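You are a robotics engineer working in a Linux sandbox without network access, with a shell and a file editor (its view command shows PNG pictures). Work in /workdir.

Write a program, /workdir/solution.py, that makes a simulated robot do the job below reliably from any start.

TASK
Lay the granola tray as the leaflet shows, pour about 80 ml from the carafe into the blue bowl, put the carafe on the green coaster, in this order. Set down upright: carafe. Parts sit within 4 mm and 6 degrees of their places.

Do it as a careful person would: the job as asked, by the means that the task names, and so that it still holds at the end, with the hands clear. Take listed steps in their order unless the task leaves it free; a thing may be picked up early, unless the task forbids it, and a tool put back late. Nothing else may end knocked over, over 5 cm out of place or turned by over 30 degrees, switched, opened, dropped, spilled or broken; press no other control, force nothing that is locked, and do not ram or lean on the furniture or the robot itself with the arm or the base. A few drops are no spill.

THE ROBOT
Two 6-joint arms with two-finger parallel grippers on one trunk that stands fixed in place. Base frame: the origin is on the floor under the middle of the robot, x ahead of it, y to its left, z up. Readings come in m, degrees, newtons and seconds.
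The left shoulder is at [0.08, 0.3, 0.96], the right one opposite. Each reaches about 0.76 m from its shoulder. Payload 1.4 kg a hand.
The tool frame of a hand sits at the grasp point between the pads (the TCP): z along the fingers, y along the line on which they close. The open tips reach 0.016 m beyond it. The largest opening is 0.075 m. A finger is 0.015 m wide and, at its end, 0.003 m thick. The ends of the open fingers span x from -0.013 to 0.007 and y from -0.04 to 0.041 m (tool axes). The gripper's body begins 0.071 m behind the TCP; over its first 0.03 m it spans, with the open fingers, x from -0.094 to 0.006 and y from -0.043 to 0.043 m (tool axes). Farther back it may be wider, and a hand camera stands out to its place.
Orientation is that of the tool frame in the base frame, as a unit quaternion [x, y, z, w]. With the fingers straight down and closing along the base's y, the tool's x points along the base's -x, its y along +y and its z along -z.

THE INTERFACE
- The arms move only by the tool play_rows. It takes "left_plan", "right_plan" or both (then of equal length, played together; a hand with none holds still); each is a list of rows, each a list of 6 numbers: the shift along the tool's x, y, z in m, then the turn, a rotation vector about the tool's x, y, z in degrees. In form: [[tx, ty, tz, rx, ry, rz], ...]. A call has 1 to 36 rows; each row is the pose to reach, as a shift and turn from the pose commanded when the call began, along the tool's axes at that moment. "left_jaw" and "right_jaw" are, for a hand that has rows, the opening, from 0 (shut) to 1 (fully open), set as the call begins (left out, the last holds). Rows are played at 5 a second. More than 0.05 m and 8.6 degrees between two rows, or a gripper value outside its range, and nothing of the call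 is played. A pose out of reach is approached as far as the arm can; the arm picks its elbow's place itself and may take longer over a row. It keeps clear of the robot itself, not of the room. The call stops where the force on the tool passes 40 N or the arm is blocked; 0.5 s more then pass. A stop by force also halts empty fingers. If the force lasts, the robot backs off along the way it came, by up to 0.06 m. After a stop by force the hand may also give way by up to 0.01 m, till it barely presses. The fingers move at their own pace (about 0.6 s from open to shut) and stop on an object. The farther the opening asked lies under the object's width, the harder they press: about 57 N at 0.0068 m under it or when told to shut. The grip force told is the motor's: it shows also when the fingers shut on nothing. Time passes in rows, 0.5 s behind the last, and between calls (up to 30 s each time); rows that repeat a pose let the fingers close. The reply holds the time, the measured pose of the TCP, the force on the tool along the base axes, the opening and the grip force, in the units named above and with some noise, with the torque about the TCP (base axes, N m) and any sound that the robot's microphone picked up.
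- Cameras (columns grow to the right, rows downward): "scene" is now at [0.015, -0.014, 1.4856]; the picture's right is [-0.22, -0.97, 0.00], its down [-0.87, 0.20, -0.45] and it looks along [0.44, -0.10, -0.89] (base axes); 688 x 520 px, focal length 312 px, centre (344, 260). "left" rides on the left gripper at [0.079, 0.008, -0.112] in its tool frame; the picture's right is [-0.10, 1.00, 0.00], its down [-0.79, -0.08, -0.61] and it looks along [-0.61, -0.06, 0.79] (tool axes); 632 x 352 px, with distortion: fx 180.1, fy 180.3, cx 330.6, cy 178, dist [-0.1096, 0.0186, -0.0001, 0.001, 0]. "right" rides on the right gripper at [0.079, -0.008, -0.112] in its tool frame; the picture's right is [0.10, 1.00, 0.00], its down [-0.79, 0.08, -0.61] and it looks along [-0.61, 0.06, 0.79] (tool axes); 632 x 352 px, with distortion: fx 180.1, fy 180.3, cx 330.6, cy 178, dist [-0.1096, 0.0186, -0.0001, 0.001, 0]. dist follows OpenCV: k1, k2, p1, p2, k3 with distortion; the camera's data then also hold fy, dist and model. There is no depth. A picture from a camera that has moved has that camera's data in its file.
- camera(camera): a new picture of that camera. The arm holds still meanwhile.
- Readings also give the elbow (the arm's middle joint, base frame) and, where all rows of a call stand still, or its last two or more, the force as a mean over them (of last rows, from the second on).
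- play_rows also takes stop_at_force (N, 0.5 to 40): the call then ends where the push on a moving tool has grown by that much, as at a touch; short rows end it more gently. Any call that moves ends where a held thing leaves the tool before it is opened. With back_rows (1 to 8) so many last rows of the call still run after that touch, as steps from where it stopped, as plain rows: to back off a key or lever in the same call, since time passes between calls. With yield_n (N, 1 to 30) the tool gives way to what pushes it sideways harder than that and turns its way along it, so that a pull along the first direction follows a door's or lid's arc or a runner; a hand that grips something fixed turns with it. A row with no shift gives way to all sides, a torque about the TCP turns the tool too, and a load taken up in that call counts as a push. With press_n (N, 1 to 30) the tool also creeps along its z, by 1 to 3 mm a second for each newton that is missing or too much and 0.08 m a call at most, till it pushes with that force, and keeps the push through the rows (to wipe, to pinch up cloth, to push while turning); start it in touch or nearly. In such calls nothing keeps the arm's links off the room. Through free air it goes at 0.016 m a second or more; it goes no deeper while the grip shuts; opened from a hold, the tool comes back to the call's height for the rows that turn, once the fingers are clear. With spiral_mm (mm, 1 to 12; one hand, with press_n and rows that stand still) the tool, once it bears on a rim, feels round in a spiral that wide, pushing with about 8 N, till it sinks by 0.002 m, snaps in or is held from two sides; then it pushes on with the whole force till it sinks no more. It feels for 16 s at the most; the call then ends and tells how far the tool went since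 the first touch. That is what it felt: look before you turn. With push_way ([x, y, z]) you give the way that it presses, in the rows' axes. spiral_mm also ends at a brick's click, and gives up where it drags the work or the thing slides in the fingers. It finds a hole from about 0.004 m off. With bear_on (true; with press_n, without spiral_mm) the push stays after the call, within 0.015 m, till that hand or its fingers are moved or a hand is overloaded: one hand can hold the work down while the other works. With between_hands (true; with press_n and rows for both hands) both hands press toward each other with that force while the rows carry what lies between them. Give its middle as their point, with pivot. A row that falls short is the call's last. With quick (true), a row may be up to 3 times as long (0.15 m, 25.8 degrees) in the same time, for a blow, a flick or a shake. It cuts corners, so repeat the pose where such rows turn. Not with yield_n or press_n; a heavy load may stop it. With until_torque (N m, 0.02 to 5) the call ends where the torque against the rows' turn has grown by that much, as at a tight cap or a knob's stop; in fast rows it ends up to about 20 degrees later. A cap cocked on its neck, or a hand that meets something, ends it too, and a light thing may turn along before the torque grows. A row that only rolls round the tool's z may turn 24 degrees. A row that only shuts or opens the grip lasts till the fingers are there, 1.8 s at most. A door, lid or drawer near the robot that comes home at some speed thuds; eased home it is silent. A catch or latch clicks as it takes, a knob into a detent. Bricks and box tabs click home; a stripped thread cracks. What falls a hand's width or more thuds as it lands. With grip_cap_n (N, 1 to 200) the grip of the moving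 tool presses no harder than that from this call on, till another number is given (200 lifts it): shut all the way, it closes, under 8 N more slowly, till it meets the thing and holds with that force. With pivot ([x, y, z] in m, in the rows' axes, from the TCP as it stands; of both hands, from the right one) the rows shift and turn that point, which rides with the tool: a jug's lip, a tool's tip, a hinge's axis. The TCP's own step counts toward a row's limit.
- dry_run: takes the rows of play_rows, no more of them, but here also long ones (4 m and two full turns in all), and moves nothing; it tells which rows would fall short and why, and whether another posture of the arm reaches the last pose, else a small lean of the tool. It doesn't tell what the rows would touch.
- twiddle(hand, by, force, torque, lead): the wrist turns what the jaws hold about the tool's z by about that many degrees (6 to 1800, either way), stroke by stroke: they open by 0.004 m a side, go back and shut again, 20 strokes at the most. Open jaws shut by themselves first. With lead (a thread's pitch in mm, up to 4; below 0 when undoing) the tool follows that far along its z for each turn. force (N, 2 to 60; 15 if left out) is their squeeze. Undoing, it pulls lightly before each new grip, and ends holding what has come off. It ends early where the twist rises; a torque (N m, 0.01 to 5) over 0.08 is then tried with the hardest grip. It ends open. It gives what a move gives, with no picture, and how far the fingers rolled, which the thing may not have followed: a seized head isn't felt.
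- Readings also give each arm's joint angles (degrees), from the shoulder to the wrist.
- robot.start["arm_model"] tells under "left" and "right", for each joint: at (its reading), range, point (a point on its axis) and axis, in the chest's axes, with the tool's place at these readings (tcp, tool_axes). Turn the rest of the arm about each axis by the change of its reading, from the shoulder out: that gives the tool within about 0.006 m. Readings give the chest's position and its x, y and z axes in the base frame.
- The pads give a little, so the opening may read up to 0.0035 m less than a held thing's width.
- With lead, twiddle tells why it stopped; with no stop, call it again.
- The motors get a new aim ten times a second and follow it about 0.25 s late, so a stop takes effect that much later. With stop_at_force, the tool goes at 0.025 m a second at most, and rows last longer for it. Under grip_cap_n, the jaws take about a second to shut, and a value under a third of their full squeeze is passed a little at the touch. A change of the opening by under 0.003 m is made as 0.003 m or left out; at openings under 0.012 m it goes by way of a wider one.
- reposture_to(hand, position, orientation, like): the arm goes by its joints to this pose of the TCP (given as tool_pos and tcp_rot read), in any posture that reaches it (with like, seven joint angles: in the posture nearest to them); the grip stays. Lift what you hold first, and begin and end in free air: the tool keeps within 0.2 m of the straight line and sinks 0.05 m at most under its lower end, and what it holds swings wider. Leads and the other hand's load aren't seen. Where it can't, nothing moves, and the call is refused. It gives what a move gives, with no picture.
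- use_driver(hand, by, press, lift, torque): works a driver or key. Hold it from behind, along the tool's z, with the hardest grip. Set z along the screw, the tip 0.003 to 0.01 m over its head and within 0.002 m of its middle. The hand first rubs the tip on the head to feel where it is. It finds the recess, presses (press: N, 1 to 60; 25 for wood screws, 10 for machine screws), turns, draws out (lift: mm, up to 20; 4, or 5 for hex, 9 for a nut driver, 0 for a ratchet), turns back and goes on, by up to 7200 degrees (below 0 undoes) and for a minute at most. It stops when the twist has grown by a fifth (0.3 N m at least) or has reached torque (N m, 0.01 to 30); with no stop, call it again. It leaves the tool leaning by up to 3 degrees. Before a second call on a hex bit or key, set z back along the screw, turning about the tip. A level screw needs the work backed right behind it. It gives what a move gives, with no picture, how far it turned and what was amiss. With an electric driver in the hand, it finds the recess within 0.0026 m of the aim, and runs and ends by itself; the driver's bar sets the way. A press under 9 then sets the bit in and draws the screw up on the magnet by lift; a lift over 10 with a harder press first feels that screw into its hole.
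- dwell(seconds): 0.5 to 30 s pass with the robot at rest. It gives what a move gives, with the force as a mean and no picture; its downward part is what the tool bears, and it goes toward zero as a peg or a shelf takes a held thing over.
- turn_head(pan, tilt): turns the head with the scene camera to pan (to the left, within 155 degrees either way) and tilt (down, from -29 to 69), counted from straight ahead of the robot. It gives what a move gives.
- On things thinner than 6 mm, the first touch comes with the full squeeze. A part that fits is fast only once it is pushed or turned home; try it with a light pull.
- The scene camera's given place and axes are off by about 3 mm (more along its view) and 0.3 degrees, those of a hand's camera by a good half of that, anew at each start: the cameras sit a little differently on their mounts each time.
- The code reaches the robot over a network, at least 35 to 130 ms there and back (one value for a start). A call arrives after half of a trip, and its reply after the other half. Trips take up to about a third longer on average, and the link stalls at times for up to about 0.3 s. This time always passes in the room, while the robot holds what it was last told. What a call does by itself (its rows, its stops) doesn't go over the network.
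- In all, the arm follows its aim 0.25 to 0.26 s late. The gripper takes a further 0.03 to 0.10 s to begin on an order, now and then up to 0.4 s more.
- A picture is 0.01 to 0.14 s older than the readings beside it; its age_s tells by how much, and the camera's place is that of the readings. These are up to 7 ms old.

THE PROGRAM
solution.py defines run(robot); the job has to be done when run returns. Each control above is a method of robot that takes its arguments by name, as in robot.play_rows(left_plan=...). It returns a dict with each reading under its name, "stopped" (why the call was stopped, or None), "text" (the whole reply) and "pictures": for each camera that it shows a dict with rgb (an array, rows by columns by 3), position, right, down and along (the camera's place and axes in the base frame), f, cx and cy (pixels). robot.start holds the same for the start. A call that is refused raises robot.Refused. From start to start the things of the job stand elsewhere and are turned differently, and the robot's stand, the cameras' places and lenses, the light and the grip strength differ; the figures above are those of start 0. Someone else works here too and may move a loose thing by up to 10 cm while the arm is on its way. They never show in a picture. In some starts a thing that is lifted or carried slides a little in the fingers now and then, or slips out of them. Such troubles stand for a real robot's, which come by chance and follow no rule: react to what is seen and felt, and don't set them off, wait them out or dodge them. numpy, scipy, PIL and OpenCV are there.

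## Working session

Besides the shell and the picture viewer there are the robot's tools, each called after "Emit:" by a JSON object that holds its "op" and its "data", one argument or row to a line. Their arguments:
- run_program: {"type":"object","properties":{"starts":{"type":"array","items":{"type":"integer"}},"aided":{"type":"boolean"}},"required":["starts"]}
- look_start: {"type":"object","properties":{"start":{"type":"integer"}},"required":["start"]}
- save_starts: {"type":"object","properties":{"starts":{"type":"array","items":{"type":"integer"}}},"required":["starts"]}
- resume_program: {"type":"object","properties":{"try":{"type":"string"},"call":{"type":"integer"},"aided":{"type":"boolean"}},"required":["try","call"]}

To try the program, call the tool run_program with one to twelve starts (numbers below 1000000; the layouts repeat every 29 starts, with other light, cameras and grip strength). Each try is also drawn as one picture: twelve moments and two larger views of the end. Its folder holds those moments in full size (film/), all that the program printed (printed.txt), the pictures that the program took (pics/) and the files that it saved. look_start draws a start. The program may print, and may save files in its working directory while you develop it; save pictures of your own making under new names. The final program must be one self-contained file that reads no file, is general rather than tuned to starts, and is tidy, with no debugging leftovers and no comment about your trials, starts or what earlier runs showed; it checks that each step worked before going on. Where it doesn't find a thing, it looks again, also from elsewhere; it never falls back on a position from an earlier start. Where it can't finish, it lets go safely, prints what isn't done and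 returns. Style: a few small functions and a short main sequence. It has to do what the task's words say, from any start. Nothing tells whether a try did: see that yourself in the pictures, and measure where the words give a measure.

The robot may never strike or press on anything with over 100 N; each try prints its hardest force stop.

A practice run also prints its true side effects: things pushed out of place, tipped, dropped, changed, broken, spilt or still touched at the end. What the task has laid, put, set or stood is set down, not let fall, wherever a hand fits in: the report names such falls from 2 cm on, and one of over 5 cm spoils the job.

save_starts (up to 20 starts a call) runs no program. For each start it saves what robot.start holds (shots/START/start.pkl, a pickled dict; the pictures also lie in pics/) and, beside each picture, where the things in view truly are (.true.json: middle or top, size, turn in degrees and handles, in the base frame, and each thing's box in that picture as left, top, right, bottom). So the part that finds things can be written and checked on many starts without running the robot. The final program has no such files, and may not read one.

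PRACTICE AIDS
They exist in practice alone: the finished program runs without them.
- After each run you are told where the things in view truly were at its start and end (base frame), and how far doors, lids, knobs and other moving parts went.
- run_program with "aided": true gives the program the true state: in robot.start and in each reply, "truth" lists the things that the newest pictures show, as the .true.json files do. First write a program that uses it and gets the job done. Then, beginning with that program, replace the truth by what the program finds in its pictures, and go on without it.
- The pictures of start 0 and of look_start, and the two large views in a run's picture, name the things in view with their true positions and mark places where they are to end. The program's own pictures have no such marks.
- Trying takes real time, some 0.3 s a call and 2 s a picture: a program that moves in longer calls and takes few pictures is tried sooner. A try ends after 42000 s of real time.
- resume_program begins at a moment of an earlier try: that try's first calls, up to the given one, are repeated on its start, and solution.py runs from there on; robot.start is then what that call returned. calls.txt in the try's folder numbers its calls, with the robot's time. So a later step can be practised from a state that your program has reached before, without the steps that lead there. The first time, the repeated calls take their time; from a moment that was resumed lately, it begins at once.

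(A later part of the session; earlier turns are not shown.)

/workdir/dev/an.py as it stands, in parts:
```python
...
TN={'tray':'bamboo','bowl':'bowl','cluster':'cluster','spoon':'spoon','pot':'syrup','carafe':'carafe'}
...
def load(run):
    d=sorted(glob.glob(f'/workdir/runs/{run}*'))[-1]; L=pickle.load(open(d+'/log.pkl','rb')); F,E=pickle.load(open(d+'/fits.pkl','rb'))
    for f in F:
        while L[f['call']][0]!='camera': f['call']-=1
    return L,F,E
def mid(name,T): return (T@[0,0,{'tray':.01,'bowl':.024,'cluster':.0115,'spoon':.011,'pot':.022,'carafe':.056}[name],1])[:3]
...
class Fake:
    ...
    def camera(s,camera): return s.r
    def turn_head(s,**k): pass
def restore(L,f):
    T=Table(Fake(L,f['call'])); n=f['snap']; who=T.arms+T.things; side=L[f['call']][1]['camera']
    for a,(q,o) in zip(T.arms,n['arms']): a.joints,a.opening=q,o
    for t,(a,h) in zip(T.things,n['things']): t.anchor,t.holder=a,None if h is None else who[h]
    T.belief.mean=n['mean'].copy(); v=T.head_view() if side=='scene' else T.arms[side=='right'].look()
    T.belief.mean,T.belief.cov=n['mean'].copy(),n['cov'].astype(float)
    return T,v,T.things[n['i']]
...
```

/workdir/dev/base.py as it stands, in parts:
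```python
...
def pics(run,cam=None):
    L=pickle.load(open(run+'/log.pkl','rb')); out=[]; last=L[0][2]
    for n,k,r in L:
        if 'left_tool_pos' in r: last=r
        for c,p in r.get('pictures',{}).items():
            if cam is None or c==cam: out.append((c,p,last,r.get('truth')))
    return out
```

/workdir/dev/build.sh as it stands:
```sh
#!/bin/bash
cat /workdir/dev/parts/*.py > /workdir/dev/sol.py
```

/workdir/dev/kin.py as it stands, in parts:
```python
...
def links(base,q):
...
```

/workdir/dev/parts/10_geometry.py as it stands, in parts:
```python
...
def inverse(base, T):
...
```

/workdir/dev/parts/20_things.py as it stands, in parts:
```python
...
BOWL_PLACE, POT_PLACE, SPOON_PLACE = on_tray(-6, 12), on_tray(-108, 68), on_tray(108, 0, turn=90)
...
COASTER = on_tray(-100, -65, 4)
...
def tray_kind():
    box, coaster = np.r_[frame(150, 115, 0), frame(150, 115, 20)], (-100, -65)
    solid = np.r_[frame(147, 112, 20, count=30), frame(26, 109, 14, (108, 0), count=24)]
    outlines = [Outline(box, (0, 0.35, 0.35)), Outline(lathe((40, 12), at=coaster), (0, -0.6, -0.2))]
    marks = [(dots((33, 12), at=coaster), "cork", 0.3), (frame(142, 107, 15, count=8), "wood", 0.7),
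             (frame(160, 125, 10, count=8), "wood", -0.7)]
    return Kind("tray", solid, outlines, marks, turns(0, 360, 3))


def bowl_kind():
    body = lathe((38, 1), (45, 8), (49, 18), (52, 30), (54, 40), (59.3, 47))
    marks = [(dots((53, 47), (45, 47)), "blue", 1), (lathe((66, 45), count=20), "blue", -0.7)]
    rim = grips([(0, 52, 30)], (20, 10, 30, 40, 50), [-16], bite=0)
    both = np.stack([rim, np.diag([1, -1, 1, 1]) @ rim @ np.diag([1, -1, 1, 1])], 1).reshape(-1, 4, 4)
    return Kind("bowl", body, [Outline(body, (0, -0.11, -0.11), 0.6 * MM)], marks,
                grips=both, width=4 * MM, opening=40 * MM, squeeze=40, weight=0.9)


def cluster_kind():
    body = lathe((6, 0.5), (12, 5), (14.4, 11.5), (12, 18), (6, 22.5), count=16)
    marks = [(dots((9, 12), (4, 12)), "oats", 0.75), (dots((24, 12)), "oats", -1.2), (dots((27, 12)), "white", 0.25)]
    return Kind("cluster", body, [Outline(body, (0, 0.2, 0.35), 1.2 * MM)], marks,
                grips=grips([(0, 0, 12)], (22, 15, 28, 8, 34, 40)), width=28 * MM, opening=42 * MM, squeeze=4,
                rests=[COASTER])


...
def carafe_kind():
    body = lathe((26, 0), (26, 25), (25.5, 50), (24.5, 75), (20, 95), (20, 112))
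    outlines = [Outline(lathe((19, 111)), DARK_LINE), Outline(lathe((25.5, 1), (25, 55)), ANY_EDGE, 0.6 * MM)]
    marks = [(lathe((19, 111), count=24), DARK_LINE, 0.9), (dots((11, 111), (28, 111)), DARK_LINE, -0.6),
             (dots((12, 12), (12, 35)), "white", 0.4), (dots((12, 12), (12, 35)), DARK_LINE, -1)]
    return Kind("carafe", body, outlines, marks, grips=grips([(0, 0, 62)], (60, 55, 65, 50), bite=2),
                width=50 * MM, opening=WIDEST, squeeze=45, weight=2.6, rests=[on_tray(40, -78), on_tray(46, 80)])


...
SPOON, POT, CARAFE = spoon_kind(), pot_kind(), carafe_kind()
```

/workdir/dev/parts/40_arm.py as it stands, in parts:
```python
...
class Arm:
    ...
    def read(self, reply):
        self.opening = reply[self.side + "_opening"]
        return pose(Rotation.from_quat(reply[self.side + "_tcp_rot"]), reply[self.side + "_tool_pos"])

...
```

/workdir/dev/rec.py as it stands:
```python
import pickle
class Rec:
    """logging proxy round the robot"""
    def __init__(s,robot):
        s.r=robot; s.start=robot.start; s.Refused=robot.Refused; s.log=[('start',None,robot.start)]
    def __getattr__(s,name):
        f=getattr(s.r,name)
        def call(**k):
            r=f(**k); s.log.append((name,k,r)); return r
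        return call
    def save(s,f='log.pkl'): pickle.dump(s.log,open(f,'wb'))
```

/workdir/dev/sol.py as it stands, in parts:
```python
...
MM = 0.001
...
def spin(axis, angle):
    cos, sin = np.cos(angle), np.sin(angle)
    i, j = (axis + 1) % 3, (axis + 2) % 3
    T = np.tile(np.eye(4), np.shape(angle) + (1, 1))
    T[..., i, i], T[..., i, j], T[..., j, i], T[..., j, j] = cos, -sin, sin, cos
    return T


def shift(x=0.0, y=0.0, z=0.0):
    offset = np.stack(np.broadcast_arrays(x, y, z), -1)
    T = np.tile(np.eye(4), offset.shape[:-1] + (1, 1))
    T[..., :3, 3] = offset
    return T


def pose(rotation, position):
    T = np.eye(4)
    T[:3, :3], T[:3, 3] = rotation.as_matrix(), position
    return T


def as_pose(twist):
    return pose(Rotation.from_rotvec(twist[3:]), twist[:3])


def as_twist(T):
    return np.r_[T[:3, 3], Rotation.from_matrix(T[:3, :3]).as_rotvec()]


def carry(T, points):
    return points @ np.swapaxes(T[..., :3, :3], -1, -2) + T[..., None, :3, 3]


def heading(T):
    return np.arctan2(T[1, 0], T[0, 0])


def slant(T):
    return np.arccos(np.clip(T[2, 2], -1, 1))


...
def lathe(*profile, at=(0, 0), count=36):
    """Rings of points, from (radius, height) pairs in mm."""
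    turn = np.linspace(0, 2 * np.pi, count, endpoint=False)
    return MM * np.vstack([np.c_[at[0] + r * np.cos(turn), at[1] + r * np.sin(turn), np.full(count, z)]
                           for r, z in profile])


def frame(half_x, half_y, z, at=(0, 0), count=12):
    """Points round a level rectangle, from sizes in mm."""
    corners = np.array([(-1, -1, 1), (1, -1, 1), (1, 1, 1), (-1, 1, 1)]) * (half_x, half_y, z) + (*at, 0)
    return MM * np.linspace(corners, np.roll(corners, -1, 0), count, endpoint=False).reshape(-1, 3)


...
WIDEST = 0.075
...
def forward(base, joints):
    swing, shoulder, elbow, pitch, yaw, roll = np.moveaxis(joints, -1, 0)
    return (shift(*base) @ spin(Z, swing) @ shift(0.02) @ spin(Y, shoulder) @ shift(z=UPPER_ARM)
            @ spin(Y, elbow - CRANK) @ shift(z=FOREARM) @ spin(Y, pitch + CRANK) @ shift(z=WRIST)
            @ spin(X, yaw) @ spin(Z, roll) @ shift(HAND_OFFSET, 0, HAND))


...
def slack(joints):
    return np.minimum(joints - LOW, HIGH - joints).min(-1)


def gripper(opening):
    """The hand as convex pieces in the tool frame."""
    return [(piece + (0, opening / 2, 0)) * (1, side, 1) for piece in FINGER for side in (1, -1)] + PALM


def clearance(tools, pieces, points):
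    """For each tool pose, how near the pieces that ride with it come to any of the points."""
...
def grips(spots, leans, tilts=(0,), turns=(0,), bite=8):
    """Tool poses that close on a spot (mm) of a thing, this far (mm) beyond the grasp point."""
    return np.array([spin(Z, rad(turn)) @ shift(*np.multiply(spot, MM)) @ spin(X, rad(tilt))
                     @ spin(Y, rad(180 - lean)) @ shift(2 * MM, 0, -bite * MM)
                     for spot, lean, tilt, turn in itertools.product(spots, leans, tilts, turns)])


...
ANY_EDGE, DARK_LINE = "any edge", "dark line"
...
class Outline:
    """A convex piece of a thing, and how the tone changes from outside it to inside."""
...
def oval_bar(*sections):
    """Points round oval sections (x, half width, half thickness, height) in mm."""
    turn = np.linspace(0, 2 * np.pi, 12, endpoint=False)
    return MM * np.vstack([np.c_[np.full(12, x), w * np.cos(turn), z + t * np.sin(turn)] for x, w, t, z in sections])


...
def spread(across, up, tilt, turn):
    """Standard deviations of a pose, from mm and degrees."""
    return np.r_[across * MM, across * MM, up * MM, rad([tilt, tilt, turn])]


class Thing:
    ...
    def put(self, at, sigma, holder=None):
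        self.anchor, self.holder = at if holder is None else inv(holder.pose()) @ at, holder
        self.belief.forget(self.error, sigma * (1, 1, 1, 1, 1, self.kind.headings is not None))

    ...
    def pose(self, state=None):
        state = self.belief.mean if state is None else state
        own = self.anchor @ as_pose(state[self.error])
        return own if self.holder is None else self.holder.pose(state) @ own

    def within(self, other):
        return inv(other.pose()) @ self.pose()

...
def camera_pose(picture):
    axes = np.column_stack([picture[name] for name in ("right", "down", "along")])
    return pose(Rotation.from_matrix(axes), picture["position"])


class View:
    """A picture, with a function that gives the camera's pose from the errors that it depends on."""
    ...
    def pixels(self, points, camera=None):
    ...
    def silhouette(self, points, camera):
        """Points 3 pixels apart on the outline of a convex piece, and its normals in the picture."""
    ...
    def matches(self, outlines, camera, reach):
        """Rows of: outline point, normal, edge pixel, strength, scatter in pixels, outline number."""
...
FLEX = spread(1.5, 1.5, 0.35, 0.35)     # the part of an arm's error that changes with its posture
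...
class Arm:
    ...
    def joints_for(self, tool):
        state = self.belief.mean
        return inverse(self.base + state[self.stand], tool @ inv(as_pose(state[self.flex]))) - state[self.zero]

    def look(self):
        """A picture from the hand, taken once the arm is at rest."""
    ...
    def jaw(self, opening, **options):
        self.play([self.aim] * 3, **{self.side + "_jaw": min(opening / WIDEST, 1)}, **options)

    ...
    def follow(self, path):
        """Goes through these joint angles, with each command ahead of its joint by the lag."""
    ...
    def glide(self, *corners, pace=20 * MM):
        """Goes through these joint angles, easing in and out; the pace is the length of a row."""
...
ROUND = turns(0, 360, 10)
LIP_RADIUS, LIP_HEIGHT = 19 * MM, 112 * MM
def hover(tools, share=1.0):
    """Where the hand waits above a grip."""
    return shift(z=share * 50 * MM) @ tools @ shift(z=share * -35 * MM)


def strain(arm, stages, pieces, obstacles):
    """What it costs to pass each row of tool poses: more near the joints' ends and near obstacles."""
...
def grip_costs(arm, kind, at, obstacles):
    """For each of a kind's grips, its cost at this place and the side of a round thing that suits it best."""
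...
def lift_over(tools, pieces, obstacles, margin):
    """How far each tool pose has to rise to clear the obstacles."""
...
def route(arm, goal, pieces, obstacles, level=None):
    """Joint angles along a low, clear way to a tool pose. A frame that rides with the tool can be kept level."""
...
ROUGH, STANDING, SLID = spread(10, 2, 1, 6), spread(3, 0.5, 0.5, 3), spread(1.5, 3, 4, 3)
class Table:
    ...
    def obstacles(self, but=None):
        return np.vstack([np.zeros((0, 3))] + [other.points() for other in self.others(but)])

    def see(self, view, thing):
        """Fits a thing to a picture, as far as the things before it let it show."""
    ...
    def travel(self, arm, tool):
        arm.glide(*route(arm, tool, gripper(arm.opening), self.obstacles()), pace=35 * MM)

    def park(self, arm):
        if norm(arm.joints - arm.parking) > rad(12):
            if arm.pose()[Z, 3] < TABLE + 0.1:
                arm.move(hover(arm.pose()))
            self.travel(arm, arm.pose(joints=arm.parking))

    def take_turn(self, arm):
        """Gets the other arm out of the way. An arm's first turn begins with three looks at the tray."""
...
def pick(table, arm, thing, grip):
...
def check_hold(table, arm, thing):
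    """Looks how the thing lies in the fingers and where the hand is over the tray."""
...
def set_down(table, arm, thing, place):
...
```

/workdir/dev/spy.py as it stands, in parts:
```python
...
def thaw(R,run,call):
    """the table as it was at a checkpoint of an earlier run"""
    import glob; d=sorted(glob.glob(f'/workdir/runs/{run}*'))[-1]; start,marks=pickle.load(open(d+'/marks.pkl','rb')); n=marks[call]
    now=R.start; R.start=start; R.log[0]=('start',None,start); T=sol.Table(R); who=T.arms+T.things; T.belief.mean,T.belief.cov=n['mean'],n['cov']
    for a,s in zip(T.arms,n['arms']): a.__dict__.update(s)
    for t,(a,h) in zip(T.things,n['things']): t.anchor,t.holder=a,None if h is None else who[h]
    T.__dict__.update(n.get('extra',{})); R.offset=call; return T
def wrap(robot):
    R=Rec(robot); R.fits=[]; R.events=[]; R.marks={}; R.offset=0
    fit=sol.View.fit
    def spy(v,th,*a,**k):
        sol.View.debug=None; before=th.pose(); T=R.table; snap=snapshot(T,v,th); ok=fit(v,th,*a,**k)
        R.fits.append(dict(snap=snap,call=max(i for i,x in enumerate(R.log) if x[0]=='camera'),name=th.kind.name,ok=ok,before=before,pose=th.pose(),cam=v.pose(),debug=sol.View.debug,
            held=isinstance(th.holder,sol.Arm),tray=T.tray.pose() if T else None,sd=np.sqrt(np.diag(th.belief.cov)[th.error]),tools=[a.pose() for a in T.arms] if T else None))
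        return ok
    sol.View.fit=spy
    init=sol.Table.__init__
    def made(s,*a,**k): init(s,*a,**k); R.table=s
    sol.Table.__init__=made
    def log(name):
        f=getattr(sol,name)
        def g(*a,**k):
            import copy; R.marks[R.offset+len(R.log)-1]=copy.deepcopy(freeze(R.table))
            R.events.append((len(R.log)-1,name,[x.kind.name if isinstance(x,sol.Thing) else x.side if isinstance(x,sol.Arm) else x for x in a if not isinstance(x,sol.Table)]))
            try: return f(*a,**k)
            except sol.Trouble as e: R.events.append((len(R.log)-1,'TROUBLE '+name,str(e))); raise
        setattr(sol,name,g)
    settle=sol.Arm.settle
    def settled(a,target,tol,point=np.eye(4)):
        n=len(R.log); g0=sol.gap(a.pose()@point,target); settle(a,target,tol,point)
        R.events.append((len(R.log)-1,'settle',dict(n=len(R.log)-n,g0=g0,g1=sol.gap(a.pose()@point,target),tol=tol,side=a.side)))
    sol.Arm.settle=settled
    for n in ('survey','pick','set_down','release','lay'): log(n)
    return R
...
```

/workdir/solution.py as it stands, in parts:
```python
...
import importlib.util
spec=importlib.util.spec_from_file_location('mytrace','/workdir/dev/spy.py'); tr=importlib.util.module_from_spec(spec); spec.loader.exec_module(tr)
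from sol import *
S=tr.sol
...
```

View /workdir/dev/a.png

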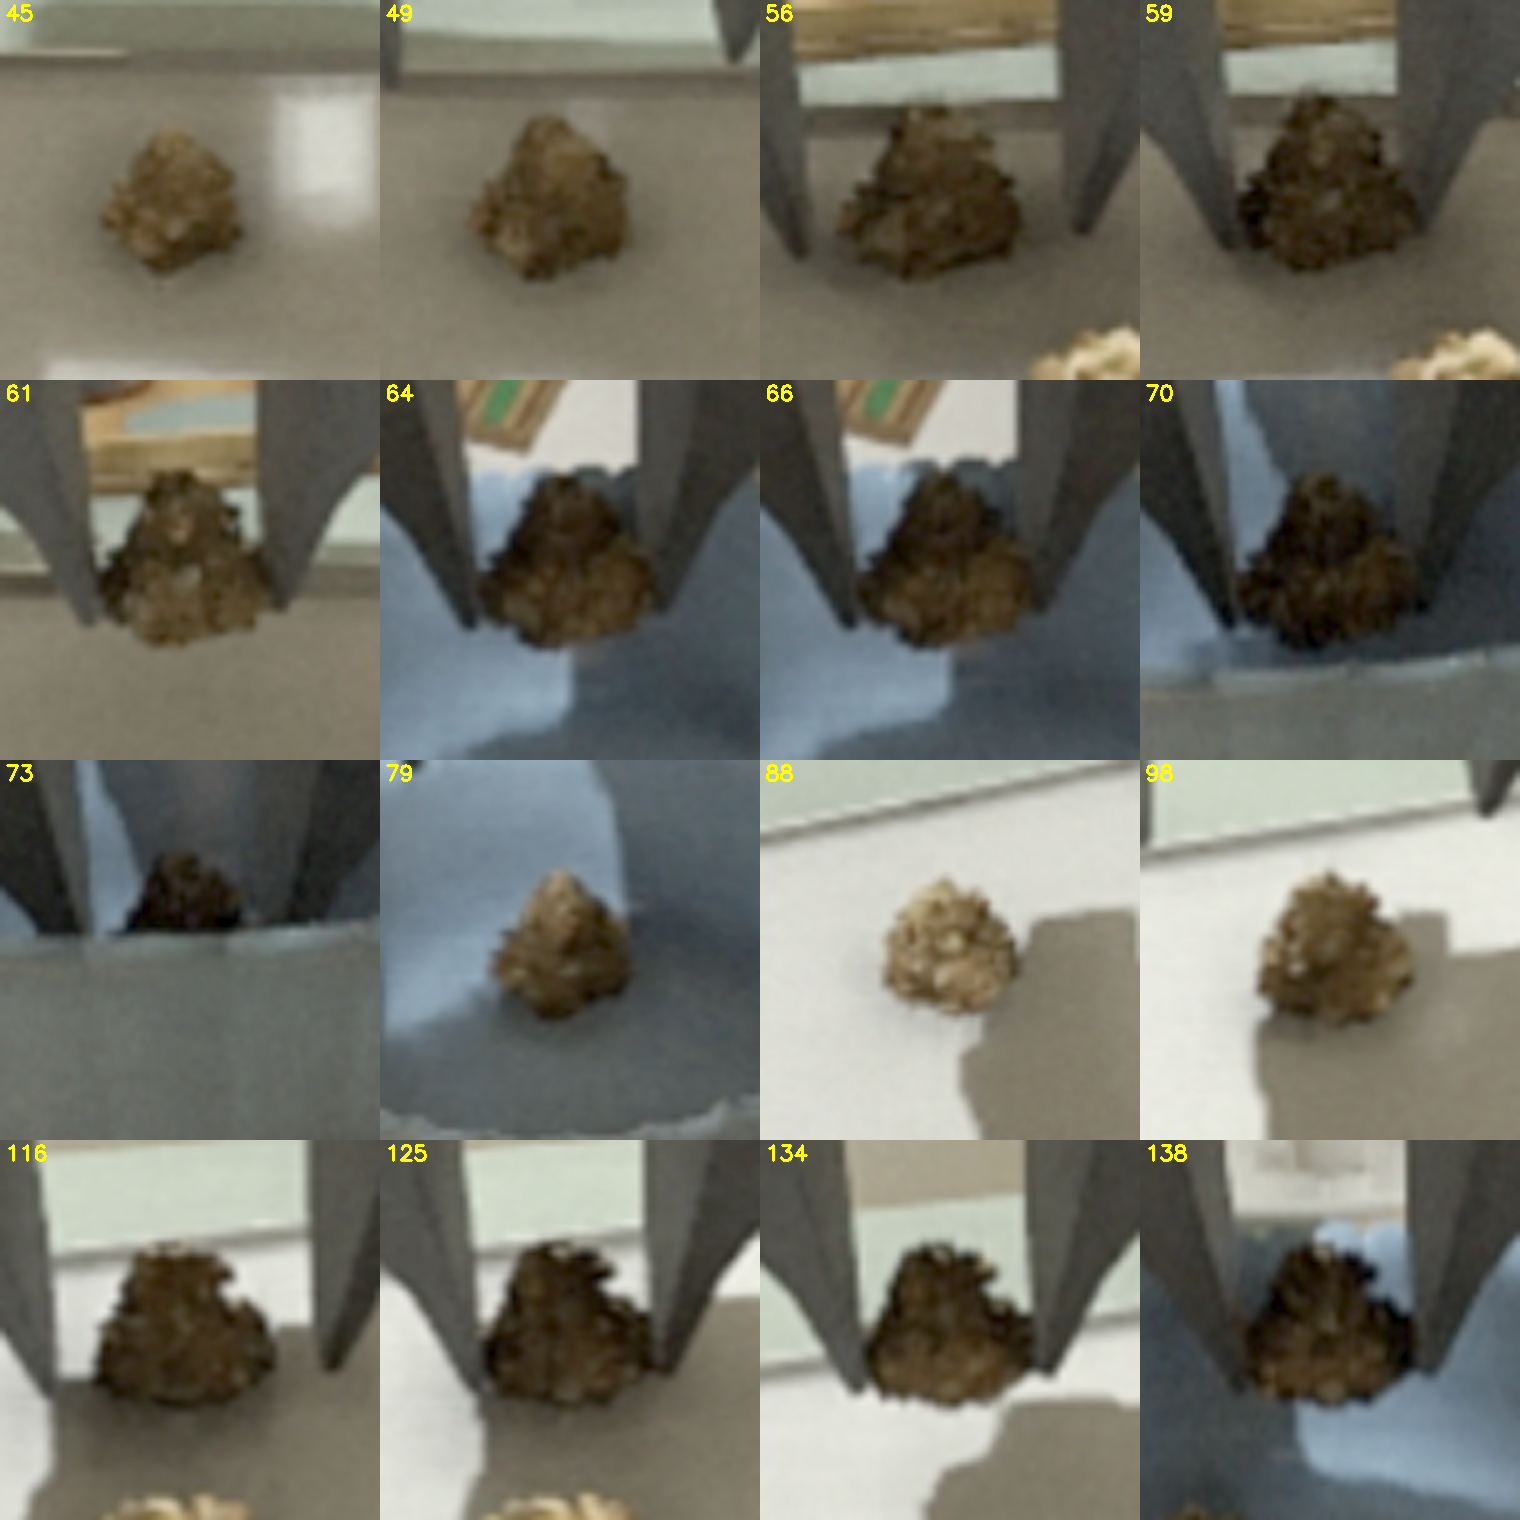

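```bash
cd /workdir/dev; cat > ba.py <<'E'
"""offline: fits the outline models to logged pictures with the true poses"""
from an import *
import scipy.linalg, json, os
from shapes import SH
MID={'tray':.01,'bowl':.024,'cluster':.0115,'spoon':.011,'pot':.022,'carafe':.056}
class P:
    mean=np.zeros(0); sig=np.zeros(0)
    @staticmethod
    def add(sig,mean=None):
        i=np.arange(len(sig))+len(P.mean); P.mean=np.r_[P.mean,np.zeros(len(sig)) if mean is None else mean]; P.sig=np.r_[P.sig,sig]; return i
def sdist(v,pts,cam,e):
    rim,n=v.silhouette(pts,cam)
    if len(rim)==0: return np.zeros(len(e))
    px=v.pixels(rim,cam); k=((e[:,None]-px)**2).sum(2).argmin(1); return ((e-px[k])*n[k]).sum(1)
def outl(name,x): return [Outline(p,*o) for p,o in zip(SH[name]['f'](*x),SH[name]['o'])]
obs=[]; links=[]; x0=[]
shape={n:P.add(np.array([s for _,s in SH[n]['p'].values()],float),np.array([m for m,_ in SH[n]['p'].values()],float)) for n in SH}
init={}
for run in sys.argv[1].split(','):
    L,F,E=load(run); T0=[t for t in L[0][2]['truth'] if 'bamboo' in t['name']][0]; T0=shift(*T0['centre'][:2],.74)@spin(Z,rad(T0['yaw']))
    cal={s:(P.add(rad([1.5,1.5,1.5,3,3,3])),P.add(np.full(3,8*MM)),P.add(spread(1.2,2,.15,.15))) for s in('left','right')}; objs={}; pics={}; last={}
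    for f in F:
        c=f['call']; side=L[c][1]['camera']; tr=L[c][2].get('truth')
        if side=='scene' or not tr or f['name'] not in SH or not f['ok']: continue
        G=T0@inv(f['tray']); Pz=G@f['pose']; ts=[t for t in tr+([t for t in L[0][2]['truth'] if 'bamboo' in t['name']]) if TN[f['name']] in t['name'] and 'centre' in t]
        if not ts: continue
        t=min(ts,key=lambda t:norm(mid(f['name'],Pz)-t['centre']))
        if norm(mid(f['name'],Pz)-t['centre'])>.015: continue
        T,v,th=restore(L,f); keep={}
        fit=View.fit; View.fit=lambda s,t:keep.update(v=s); T.see(v,th); View.fit=fit
        arm=T.arms[side=='right']
        if c not in pics:
            pics[c]=P.add(FLEX*(1 if side not in last else 30))
            if side in last: links.append((last[side][0],pics[c],0.995*np.exp(-norm(arm.joints-last[side][1])/1.2)))
            last[side]=(pics[c],arm.joints)
        key=(f['name'],*t['centre'],t['yaw'],t['tilt']); roundish=f['name'] not in('tray','spoon')
        if key not in objs:
            A=shift(*t['centre'])@spin(Z,rad(t['yaw']))
            s=np.r_[.3*MM,.3*MM,.3*MM,rad([max(t['tilt'],.2)]*2),rad(.3)]
            if f['name']=='tray': s[2:5]=1e-5
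            objs[key]=(A,P.add(s))
        obs.append(dict(run=run,c=c,name=f['name'],v=keep['v'],arm=arm,cal=cal[side],flex=pics[c],obj=objs[key],rel=inv(f['pose'])@f['cam'],held=f['held'],turn=heading(Pz)-rad(t['yaw']) if roundish else 0))
x=P.mean.copy(); print(len(obs),'fits',len(x),'unknowns')
def rel(o,x):
    a=o['arm']; z,s,m=o['cal']; A,i=o['obj']
    cam=forward(a.base+x[s],a.joints+x[z])@as_pose(x[o['flex']])@a.mount@as_pose(x[m])
    return inv(A@as_pose(x[i])@shift(z=-MID[o['name']]))@cam
for it in range(int(sys.argv[2])):
    H=np.diag(1/P.sig**2); g=(P.mean-x)/P.sig**2
    for a,b,k in links:
        w=1/(FLEX**2*(1-k*k)); r=x[b]-k*x[a]; H[b,b]+=w; H[a,a]+=k*k*w; H[a,b]-=k*w; H[b,a]-=k*w; g[b]-=w*r; g[a]+=k*w*r
    stat={}
    for o in obs:
        idx=np.r_[np.concatenate(o['cal']),o['flex'],o['obj'][1]]; R=rel(o,x); M=[]
        for i in idx: y=x.copy(); y[i]+=1e-5; M.append(as_twist(inv(R)@rel(o,y))/1e-5)
        M=np.array(M).T; v=o['v']; si=shape[o['name']]; O=outl(o['name'],x[si])
        if it<3:   # start from the poses that the program found
            r=as_twist(inv(R)@spin(Z,o['turn'])@o['rel']); w=1/np.r_[[.004]*3,[.03]*3]**2*(1 if o['name']=='tray' else .05); H[np.ix_(idx,idx)]+=M.T@(w[:,None]*M); g[idx]+=M.T@(w*r); continue
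        rows=v.matches(O,R,6 if it<6 else 4)
        if len(rows)<12: continue
        here=v.pixels(rows[:,:3],R); n=rows[:,3:5]; r=((rows[:,5:7]-here)*n).sum(1)
        J=np.stack([((v.pixels(rows[:,:3],R@as_pose(d))-here)*n).sum(1) for d in 1e-5*np.eye(6)],1)/1e-5@M
        Js=np.zeros((len(r),len(si)))
        for k in range(len(si)):
            y=x[si].copy(); y[k]+=.3
            for j,(a,b) in enumerate(zip(O,outl(o['name'],y))):
                m=rows[:,9]==j
                if m.any() and not np.allclose(a.points,b.points): Js[m,k]=-sdist(v,b.points,R,here[m])/.3+sdist(v,a.points,R,here[m])/.3
        J=np.c_[J,Js.clip(-4,4)]; idx=np.r_[idx,si]; sc=np.maximum(1.5*rows[:,8],2 if it<6 else 0); w=.15*rows[:,7]/(1+(r/sc)**2)**2/sc**2
        H[np.ix_(idx,idx)]+=J.T@(w[:,None]*J); g[idx]+=J.T@(w*r); o['rows'],o['r'],o['R']=rows,r,R
        for j in range(len(O)): m=rows[:,9]==j; stat.setdefault((o['name'],j),[]).append(np.c_[r[m],rows[m,7],rows[m,8]])
    x+=scipy.linalg.solve(H,g,assume_a='pos')
for k,s in stat.items(): s=np.vstack(s); m=s[:,1]>.5; print(k,len(s),'strong %.2f good %.2f mad %.2f px'%(m.mean(),(s[:,1]*(abs(s[:,0])<2*s[:,2])).mean(),1.48*np.median(abs(s[m,0]))))
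sd=np.sqrt(np.diag(inv(H)))
for n,i in shape.items(): print(n,', '.join('%s=%.1f(%.1f)'%(k,a,b) for k,a,b in zip(SH[n]['p'],x[i],sd[i])))
fl=np.array([x[i] for i in {o['flex'][0]:o['flex'] for o in obs}.values()]); print('flex rms',fl.std(0)[:3]*1e3,deg(fl.std(0)[3:])*10,'/10')
pickle.dump([dict(run=o['run'],c=o['c'],name=o['name'],R=o['R'],rows=o['rows'],r=o['r'],held=o['held']) for o in obs if 'R' in o],open('ba.pkl','wb'))
E
cat > shapes.py <<'E'
from sol import *
SH={
'tray':dict(p=dict(xt=(150,.3),yt=(115,.3),zt=(20,2),xb=(150,3),yb=(115,3),zb=(0,3),cx=(-100,1),cy=(-65,1),cr=(40,1),cz=(12,2)),
  f=lambda xt,yt,zt,xb,yb,zb,cx,cy,cr,cz:[np.r_[frame(xb,yb,zb),frame(xt,yt,zt)],lathe((cr,cz),at=(cx,cy))],o=[((0,.35,.35),),((0,-.6,-.2),)]),
'bowl':dict(p=dict(r1=(38,4),z1=(1,2),r8=(45,3),r18=(49,3),r30=(52,3),rt=(59.3,2),zt=(47,2)),
  f=lambda r1,z1,r8,r18,r30,rt,zt:[lathe((r1,z1),(r8,8),(r18,18),(r30,30),(rt,zt))],o=[((0,-.11,-.11),.6*MM)]),
'cluster':dict(p=dict(r0=(11,3),z0=(1,2),r1=(14,3),z1=(6,2),r2=(11,3),r3=(5,3),z3=(22,2)),
  f=lambda r0,z0,r1,z1,r2,r3,z3:[lathe((r0,z0),(r1,z1),(r2,13),(r3,z3),count=16)],o=[((0,.2,.35),1.2*MM)]),
'spoon':dict(p=dict(x0=(-98,2),w1=(9.5,2),t1=(4,2),z1=(4.5,2),w2=(11,2),t2=(6,2),z2=(8.5,2),x3=(10,3),w3=(10,2),t3=(7,2),z3=(14.5,2),hx=(69.5,3),hl=(29.4,2),hw=(20.3,2),hz=(11,3),hb=(2.5,3),ht=(0,3)),
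  f=lambda x0,w1,t1,z1,w2,t2,z2,x3,w3,t3,z3,hx,hl,hw,hz,hb,ht:[oval_bar((x0,4,2,z1),(x0+6,w1,t1,z1),(-50,w2,t2,z2),(x3,w3,t3,z3)),
     carry(shift(hx*MM,0,hz*MM)@spin(Y,rad(ht)),np.r_[lathe((1,0)),lathe((.6,hb-hz))]*(hl,hw,1))],o=[((0,-.35,.05),.7*MM),(ANY_EDGE,.7*MM)]),
'pot':dict(p=dict(r0=(21.5,2),z0=(0,2),r1=(22.5,2),rt=(22.5,2),zt=(44,2),m=(18.5,2),mz=(44,2),n=(18.5,2),nz=(44,2)),
  f=lambda r0,z0,r1,rt,zt,m,mz,n,nz:[lathe((r0,z0),(r1,15),(rt,zt)),lathe((m,mz)),lathe((n,nz))],o=[(ANY_EDGE,),((0,.5,.3),.2*MM,1),((-.4,0,0),.2*MM,-1)]),
'carafe':dict(p=dict(r=(19,2),z=(111,2),r0=(25.5,2),z0=(1,3),r1=(25,2)),
  f=lambda r,z,r0,z0,r1:[lathe((r,z)),lathe((r0,z0),(r1,55))],o=[(DARK_LINE,),(ANY_EDGE,.6*MM)]),
}
E
time python ba.py 013,014,015 11
```

```text
Traceback (most recent call last):
  File "/workdir/dev/ba.py", line 29, in <module>
    T,v,th=restore(L,f); keep={}
           ~~~~~~~^^^^^
  File "/workdir/dev/an.py", line 29, in restore
    T.belief.mean=n['mean'].copy(); v=T.head_view() if side=='scene' else T.arms[side=='right'].look()
                                                                          ~~~~~~~~~~~~~~~~~~~~~~~~~~^^
  File "/workdir/dev/sol.py", line 595, in look
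    self.note(self.read(self.robot.dwell(seconds=0.5)))
                        ^^^^^^^^^^^^^^^^
AttributeError: 'Fake' object has no attribute 'dwell'

real	0m2.968s
user	0m2.305s
sys	0m0.826s
```

```bash
cd /workdir/dev; sed -i 's/    def turn_head(s,\*\*k): pass/    def turn_head(s,**k): pass\n    def dwell(s,**k): return s.r/' an.py; time python ba.py 013,014,015 11
```

```text
Traceback (most recent call last):
  File "/workdir/dev/ba.py", line 29, in <module>
    T,v,th=restore(L,f); keep={}
           ~~~~~~~^^^^^
  File "/workdir/dev/an.py", line 30, in restore
    T.belief.mean=n['mean'].copy(); v=T.head_view() if side=='scene' else T.arms[side=='right'].look()
                                                                          ~~~~~~~~~~~~~~~~~~~~~~~~~~^^
  File "/workdir/dev/sol.py", line 595, in look
    self.note(self.read(self.robot.dwell(seconds=0.5)))
              ~~~~~~~~~^^^^^^^^^^^^^^^^^^^^^^^^^^^^^^^
  File "/workdir/dev/sol.py", line 571, in read
    self.opening = reply[self.side + "_opening"]
                   ~~~~~^^^^^^^^^^^^^^^^^^^^^^^^
KeyError: 'right_opening'

real	0m2.724s
user	0m2.285s
sys	0m0.625s
```

```bash
cd /workdir/dev; python - <<'E'
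s=open('an.py').read()
s=s.replace("    def dwell(s,**k): return s.r\n","")
s=s.replace("    T.belief.mean=n['mean'].copy(); v=","    if side!='scene': a=T.arms[side=='right']; a.joints=inverse(a.base,camera_pose(L[f['call']][2]['pictures'][side])@inv(a.mount))\n    T.belief.mean=n['mean'].copy(); v=")
open('an.py','w').write(s)
E
time python ba.py 014,015 11
```

```text
174 fits 1171 unknowns
('tray', 0) 12857 strong 0.91 good 0.78 mad 0.30 px
('tray', 1) 4741 strong 0.86 good 0.60 mad 0.57 px
('bowl', 0) 1046 strong 0.93 good 0.87 mad 0.75 px
('cluster', 0) 737 strong 0.95 good 0.92 mad 1.19 px
('spoon', 0) 854 strong 0.97 good 0.95 mad 0.68 px
('spoon', 1) 199 strong 0.97 good 0.80 mad 0.72 px
('pot', 0) 430 strong 0.90 good 0.70 mad 0.63 px
('pot', 1) 151 strong 0.32 good 0.34 mad 0.42 px
('pot', 2) 150 strong 1.00 good 0.94 mad 0.48 px
('carafe', 0) 668 strong 0.48 good 0.30 mad 0.90 px
('carafe', 1) 2877 strong 0.83 good 0.74 mad 0.79 px
tray xt=150.5(0.1), yt=114.8(0.2), zt=18.5(0.3), xb=149.4(0.2), yb=113.7(0.2), zb=0.1(0.3), cx=-100.1(0.1), cy=-64.3(0.1), cr=40.3(0.1), cz=11.5(0.3)
bowl r1=38.0(4.0), z1=1.0(2.0), r8=46.2(0.4), r18=49.6(0.4), r30=52.0(3.0), rt=59.3(0.3), zt=47.2(0.5)
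cluster r0=11.9(1.3), z0=0.5(1.1), r1=15.0(0.5), z1=5.0(1.1), r2=10.2(1.5), r3=5.1(1.1), z3=21.9(1.0)
spoon x0=-98.0(0.7), w1=10.6(0.3), t1=4.0(2.0), z1=4.9(1.8), w2=11.0(0.3), t2=6.0(2.0), z2=8.6(1.9), x3=11.3(2.0), w3=8.4(0.6), t3=7.1(1.6), z3=14.7(1.6), hx=69.1(1.8), hl=29.5(1.4), hw=20.4(0.7), hz=9.7(1.3), hb=2.5(2.7), ht=0.4(1.9)
pot r0=22.0(0.5), z0=1.7(0.9), r1=22.7(0.4), rt=22.3(0.4), zt=43.5(0.5), m=17.8(1.0), mz=44.0(0.7), n=18.8(0.9), nz=44.3(0.6)
carafe r=18.7(0.3), z=111.5(0.4), r0=26.4(0.2), z0=1.2(0.3), r1=25.7(0.2)
flex rms [0.9 0.6 0.8] [1.5 1.7 2. ] /10
real	0m54.998s
user	0m55.370s
sys	0m1.036s
```

```bash
cd /workdir/dev; python - <<'E'
p='parts/20_things.py'; s=open(p).read()
s=s.replace("box, coaster = np.r_[frame(150, 115, 0), frame(150, 115, 20)], (-100, -65)","box, coaster = np.r_[frame(149.4, 114, 0), frame(150.3, 115, 18.7)], (-100, -64.5)")
s=s.replace("lathe((40, 12), at=coaster)","lathe((40.3, 11.5), at=coaster)")
s=s.replace("lathe((6, 0.5), (12, 5), (14.4, 11.5), (12, 18), (6, 22.5), count=16)","lathe((12, 0.5), (15, 5), (10.5, 13), (5, 22), count=16)")
s=s.replace("lathe((38, 1), (45, 8), (49, 18), (52, 30), (54, 40), (59.3, 47))","lathe((38, 1), (46, 8), (49.5, 18), (52, 30), (54, 40), (59.3, 47))")
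s=s.replace("Outline(lathe((19, 111)), DARK_LINE), Outline(lathe((25.5, 1), (25, 55)), ANY_EDGE, 0.6 * MM)","Outline(lathe((18.7, 111.5)), DARK_LINE), Outline(lathe((26.3, 1.2), (25.8, 55)), ANY_EDGE, 0.6 * MM)")
open(p,'w').write(s)
E
./build.sh; cat > exp.py <<'E'
from sol import *
import sol as S
def tour(t,arm,things,n,rng,dist=(0.0,0.06)):
    t.take_turn(arm); arm.jaw(WIDEST); ob=t.obstacles(); poses=[]
    for th in things:
        c=th.pose()[:3,3]; k=0
        for _ in range(400):
            tool=shift(*c)@spin(Z,rng.uniform(0,6.28))@grips([(0,0,25)],[rng.uniform(-15,55)],[rng.uniform(-15,15)])[0]@shift(z=-rng.uniform(*dist))
            if slack(arm.joints_for(tool))>rad(10) and tool[2,3]>.79 and clearance(tool[None],gripper(WIDEST),ob)[0]>.018 and min(carry(tool,np.vstack(gripper(WIDEST)))[:,2])>.775:
                poses.append(tool); k+=1
                if k==n: break
    while poses:
        i=int(np.argmin([norm(arm.joints_for(p)-arm.joints) for p in poses])); t.travel(arm,poses.pop(i)); v=arm.look(); t.see(v,t.tray)
        for th in things: t.see(v,th)
def observer(t,arm,way,avoid):
    best=None; b=t.bowl.pose()[:3,3]+(0,0,.04)
    for az in rad(np.arange(0,360,10)):
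        for el in rad([20,30,40]):
            for up in rad([15,25]):
              for d in (.2,.24):
                eye=b-d*np.array([np.cos(az)*np.cos(el),np.sin(az)*np.cos(el),-np.sin(el)])
                tool=spin(Z,az)@grips([(0,0,0)],[52-deg(el)+deg(up)])[0]; tool[:3,3]+=eye-(tool@arm.mount)[:3,3]
                s=slack(arm.joints_for(tool))
                if s<rad(6): continue
                g=min(clearance(tool[None],gripper(WIDEST),t.obstacles())[0]+.03,clearance(tool[None],gripper(WIDEST),avoid)[0])
                if g>.05:
                    c=abs(np.cos(az-way))+d+el*.3
                    if best is None or c<best[0]: best=(c,tool,deg(az),deg(el),d)
    print('observer',best[2:]); return best[1]
def pour_at(t,arm,lip,ways,tilts,margin=8,pace=6,watch=True):
    """lip: (radius, height) mm; the lip lies over a gap between the clusters"""
    c=t.carafe; ob=t.obstacles(c); held=c.within(arm); pieces=gripper(arm.opening)+[carry(held,CARAFE.solid)]; tray=t.tray.pose()@BOWL_PLACE; opts=[]
    def poses(gapd,way,side,tl): return tray@spin(Z,gapd)@shift(lip[0]*MM,0,lip[1]*MM)@spin(Z,np.pi+way)@spin(Y,rad(tl))@shift(-LIP_RADIUS,0,-LIP_HEIGHT)@spin(Z,-side)
    for gapd in rad([30,150,270]):
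        for way in rad(ways):
            for side in rad([-45,-30,-15,0,15,30,45]):
                tl=np.array([88,70,50,25,0]); T=shift(z=np.cos(rad(tl))**2*.11)@poses(gapd,way,side,tl)@inv(held)
                opts.append((strain(arm,T[None],gripper(arm.opening),ob)[0]+abs(side)+abs(way),gapd,way,side))
    cost,gapd,way,side=min(opts); print('plan',cost,deg([gapd,way,side]))
    def tools(tl):
        T=poses(gapd,way,side,np.array(tl,float))@inv(held); return shift(z=lift_over(T,pieces,ob,margin*MM))@T
    print('lip heights',[(a,round(1e3*((T@held@spin(Z,side)@[LIP_RADIUS,0,LIP_HEIGHT,1])[2]-tray[2,3]))) for a,T in zip(tilts,tools(tilts))])
    arm.glide(*route(arm,shift(z=.01)@tools([0])[0],pieces,ob,held),pace=18*MM)
    S.check_hold(t,arm,c); held=c.within(arm)
    arm.glide(*arm.joints_for(shift(z=.006)@tools([10,20,30,40,45])),pace=12*MM)
    v=arm.look(); t.see(v,t.tray); t.see(v,c); held=c.within(arm)
    other=t.arms[0]
    if watch:
        t.travel(other,observer(t,other,heading(tray)+gapd+np.pi+way,np.vstack([carry(T,np.vstack(pieces)) for T in tools([45,60,75,85])]))); t.see(other.look(),t.tray)
    at=45
    for tilt in tilts:
        arm.follow(arm.joints_for(tools(np.linspace(at,tilt,int(pace)+1)[1:]))); at=tilt
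        if watch: r=t.robot.camera(camera='left')
        else: r=t.robot.log[-1][2]
        print(len(t.robot.log)-1,tilt,round(deg(slant(c.pose())),1),[(x['tilt'],np.round((np.array(x['centre'])-(c.pose()@[0,0,.056,1])[:3])*1e3).tolist()) for x in r['truth'] if x['name']=='carafe'],end='; ')
    t.robot.dwell(seconds=3); t.see(arm.look(),t.tray); print('end look',len(t.robot.log)-1)
    if watch: other.look()
    arm.glide(*arm.joints_for(shift(z=.004)@tools(np.linspace(at,45,6)[1:])),pace=15*MM)
    if watch: other.look(); t.park(other)
    arm.glide(*arm.joints_for(shift(z=.006)@tools(np.linspace(45,0,6)[1:])),pace=15*MM)
    S.check_hold(t,arm,c); print('level look',len(t.robot.log)-1)
def take(t):
    arm=t.arms[1]; c=t.carafe; costs,sides=grip_costs(arm,CARAFE,c.pose(),t.obstacles(c))
    c.put(c.pose()@sides[0],ROUGH); S.pick(t,arm,c,CARAFE.grips[0]); return arm
def leave(t,arm):
    c=t.carafe; held=c.within(arm); P=t.tray.pose()@COASTER@ROUND; T=P@inv(held)
    k=strain(arm,np.stack([T,hover(T)],1),gripper(WIDEST),t.obstacles(c)).argmin(); S.set_down(t,arm,c,COASTER@ROUND[k])
E
cd ..; cp dev/head.txt solution.py; cat >> solution.py <<'E'
import exp
def main(robot):
    t=tr.thaw(robot,'014',319); rng=np.random.default_rng(0)
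    for arm in t.arms[::-1]: exp.tour(t,arm,[t.bowl,*t.clusters,t.spoon,t.pot][::1],3,rng)
    arm=exp.take(t); S.mark()
    exp.pour_at(t,arm,(38,56),[-20,-10,0,10,20],[56,60,63,66,69,72,75,78,81])
    exp.leave(t,arm)
    exp.tour(t,arm,[t.carafe,t.pot],4,rng,(.03,.1))
E
python - <<'E'
p='/workdir/dev/spy.py'; s=open(p).read()
s=s.replace("    for n in ('survey'","    sol.mark=lambda:print('mark',R.offset+len(R.log)-1)\n    for n in ('mark','survey'")
open(p,'w').write(s)
E
```

```text
(no output)
```

Emit:
{"op": "resume_program", "data": {
  "try": "014_start15",
  "call": 319,
  "aided": true
}}

```text
start 15: the program ran to its end; ended at 601 s after 143 calls; force stops 0; side effects: breakfast bottle is still touched; picture: runs/016_start15/film.png
truly, at the start (base frame, m): blue bowl middle [0.504, 0.252, 0.768], turned -88.0 degrees; breakfast spoon middle [0.423, -0.495, 0.754], turned -23.0 degrees; syrup pot middle [0.404, -0.362, 0.766], turned -113.0 degrees; large granola cluster middle [0.365, 0.362, 0.755], turned -88.0 degrees; large granola cluster middle [0.348, 0.292, 0.755], turned -38.0 degrees; large granola cluster middle [0.37, 0.223, 0.755], turned 12.0 degrees; bamboo granola tray middle [0.461, -0.057, 0.75], turned -78.0 degrees; carafe middle [0.543, -0.405, 0.8], turned -113.0 degrees; green coaster top [0.377, 0.028, 0.752], turned 102.0 degrees; breakfast parts tray middle [0.442, 0.295, 0.745], turned -88.0 degrees; breakfast fittings tray middle [0.453, -0.426, 0.745], turned -113.0 degrees; breakfast leaflet middle [0.722, 0.003, 0.873], turned -90.0 degrees
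truly, at the end (base frame, m): blue bowl middle [0.472, -0.046, 0.772], turned -85.0 degrees; breakfast spoon middle [0.484, -0.163, 0.758], turned 11.0 degrees; syrup pot middle [0.507, 0.062, 0.77], turned 19.0 degrees; large granola cluster middle [0.464, -0.07, 0.763], turned 97.0 degrees; large granola cluster middle [0.461, -0.035, 0.763], turned 2.0 degrees; large granola cluster middle [0.491, -0.04, 0.763], turned 105.0 degrees; bamboo granola tray middle [0.461, -0.056, 0.75], turned -78.0 degrees; carafe middle [0.515, -0.127, 0.832], turned -22.0 degrees; green coaster top [0.377, 0.028, 0.752], turned 102.0 degrees; breakfast leaflet middle [0.722, 0.003, 0.873], turned -90.0 degrees; breakfast fittings tray middle [0.453, -0.426, 0.745], turned -113.0 degrees; breakfast parts tray middle [0.443, 0.295, 0.745], turned -88.0 degrees
mark 444
plan 1.1121634981635424 [ 30. -20.  15.]
lip heights [(56, 92), (60, 88), (63, 80), (66, 76), (69, 72), (72, 72), (75, 68), (78, 68), (81, 68)]
EXC TypeError("'NoneType' object is not subscriptable") [('main', 12)]
```

```bash
cd /workdir/dev; python - <<'E'
from an import *
import spy,exp
L,F,E=load('016')
for i,(n,k,r) in enumerate(L):
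    tr=[t['centre'] for t in r.get('truth',[]) if 'bamboo' in t['name']]
    if tr and (i==0 or tr!=last): print(i,n,tr); last=tr
class R: start=None; log=[0]
t=spy.thaw(R,'016',444); arm=t.arms[0]; b=t.bowl.pose()[:3,3]+(0,0,.04)
for az in rad(np.arange(0,360,20)):
    out=[]
    for el in rad([20,35,50]):
        for d in (.2,.26):
            up=rad(15)
            eye=b-d*np.array([np.cos(az)*np.cos(el),np.sin(az)*np.cos(el),-np.sin(el)])
            tool=spin(Z,az)@grips([(0,0,0)],[52-deg(el)+deg(up)])[0]; tool[:3,3]+=eye-(tool@arm.mount)[:3,3]
            out.append('%4.0f/%3.0f'%(deg(slack(arm.joints_for(tool))),1e3*clearance(tool[None],gripper(WIDEST),t.obstacles())[0]))
    print(round(deg(az)),*out)
E
```

```text
0 start [[0.461, -0.057, 0.75]]
1 play_rows [[0.461, -0.056, 0.75]]
0   48/ 19   41/ 63   37/ 28   40/ 74   -3/ 36    8/ 88
20   32/ 19   27/ 63   15/ 28   16/ 74  -21/ 36  -21/ 88
40  -21/ 19  -21/ 62  -21/ 28  -21/ 74  -21/ 36  -21/ 88
60  -26/ 19  -31/ 57  -21/ 28  -23/ 74  -21/ 36  -21/ 88
80  -36/ 19  -39/ 55  -26/ 28  -30/ 72  -21/ 36  -22/ 88
100  -43/ 19  -45/ 50  -35/ 28  -38/ 74  -29/ 36  -31/ 88
120  -55/ 19  -56/ 55  -51/ 27  -52/ 72  -47/ 36  -48/ 84
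140  -66/ 17  -66/ -5  -66/ 27  -66/ 28  -65/ 36  -66/ 63
160  -55/  0  -56/-12  -52/ 23  -53/  6  -48/ 36  -49/ 49
180  -43/ 16  -45/ -8  -36/ 26  -38/  1  -29/ 36  -32/ 57
200  -37/ 14  -40/ -1  -26/ 27  -30/  8  -21/ 36  -22/ 53
220  -26/ 19  -31/  5  -21/ 27  -23/ 31  -21/ 36  -21/ 64
240  -21/ 19  -21/ 37  -21/ 27  -21/ 55  -21/ 36  -21/ 76
260   38/ 19   30/ 37   24/ 28   19/ 55   -7/ 36   -7/ 76
280   48/ 19   45/ 37   42/ 28   42/ 55    8/ 36   15/ 76
300   50/ 19   38/ 46   51/ 28   55/ 58   13/ 36   23/ 79
320   46/ 19   33/ 61   53/ 28   54/ 74   13/ 36   25/ 88
340   51/ 19   40/ 61   49/ 28   53/ 74    9/ 36   21/ 88
```

```bash
cd /workdir; sed -i 's/for d in (.2,.24):/for d in (.24,.27,.3,.34):/; s/if g>.05:/if g>.045:/; s/for el in rad(\[20,30,40\]):/for el in rad([10,15,20,30]):/' dev/exp.py
cp dev/head.txt solution.py; cat >> solution.py <<'E'
import exp
def main(robot):
    t=tr.thaw(robot,'016',444); rng=np.random.default_rng(0); arm=t.arms[1]
    exp.pour_at(t,arm,(38,56),[-20,-10,0,10,20],[56,60,63,66,69,72,75,78,81])
    exp.leave(t,arm)
    exp.tour(t,arm,[t.carafe,t.pot],4,rng,(.03,.1))
E
```

```text
(no output)
```

Emit:
{"op": "resume_program", "data": {
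  "try": "016_start15",
  "call": 444,
  "aided": true
}}

```text
start 15: the program ran to its end; ended at 753 s after 142 calls; force stops 0; side effects: spilled 4 ml or g; something was spilt; picture: runs/017_start15/film.png
truly, at the start (base frame, m): blue bowl middle [0.504, 0.252, 0.768], turned -88.0 degrees; breakfast spoon middle [0.423, -0.495, 0.754], turned -23.0 degrees; syrup pot middle [0.404, -0.362, 0.766], turned -113.0 degrees; large granola cluster middle [0.365, 0.362, 0.755], turned -88.0 degrees; large granola cluster middle [0.348, 0.292, 0.755], turned -38.0 degrees; large granola cluster middle [0.37, 0.223, 0.755], turned 12.0 degrees; bamboo granola tray middle [0.461, -0.057, 0.75], turned -78.0 degrees; carafe middle [0.543, -0.405, 0.8], turned -113.0 degrees; green coaster top [0.377, 0.028, 0.752], turned 102.0 degrees; breakfast parts tray middle [0.442, 0.295, 0.745], turned -88.0 degrees; breakfast fittings tray middle [0.453, -0.426, 0.745], turned -113.0 degrees; breakfast leaflet middle [0.722, 0.003, 0.873], turned -90.0 degrees
truly, at the end (base frame, m): blue bowl middle [0.472, -0.046, 0.772], turned -85.0 degrees; breakfast spoon middle [0.484, -0.163, 0.758], turned 11.0 degrees; syrup pot middle [0.507, 0.062, 0.77], turned 19.0 degrees; large granola cluster middle [0.464, -0.07, 0.763], turned 97.0 degrees; large granola cluster middle [0.461, -0.035, 0.763], turned 2.0 degrees; large granola cluster middle [0.491, -0.04, 0.763], turned 105.0 degrees; bamboo granola tray middle [0.461, -0.056, 0.75], turned -78.0 degrees; carafe middle [0.372, 0.029, 0.808], turned -129.0 degrees; green coaster top [0.377, 0.028, 0.752], turned 102.0 degrees; breakfast leaflet middle [0.722, 0.003, 0.873], turned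 -90.0 degrees; breakfast parts tray middle [0.443, 0.295, 0.745], turned -88.0 degrees; breakfast fittings tray middle [0.453, -0.426, 0.745], turned -113.0 degrees
plan 1.1121634981635424 [ 30. -20.  15.]
lip heights [(56, 92), (60, 88), (63, 80), (66, 76), (69, 72), (72, 72), (75, 68), (78, 68), (81, 68)]
observer (np.float64(20.0), np.float64(10.0), 0.27)
22 56 55.7 [(58, [-5.0, 2.0, -2.0])]; 24 60 59.4 [(61, [-5.0, 1.0, -3.0])]; 26 63 62.6 [(65, [-6.0, 1.0, -2.0])]; 28 66 65.5 [(68, [-6.0, 1.0, -3.0])]; 30 69 68.5 [(71, [-6.0, 0.0, -3.0])]; 32 72 71.6 [(74, [-5.0, 0.0, -3.0])]; 34 75 71.8 [(74, [-6.0, 0.0, -2.0])]; 36 78 71.8 [(74, [-6.0, 0.0, -3.0])]; 38 81 71.8 [(74, [-6.0, -0.0, -3.0])]; end look 47
level look 63
```

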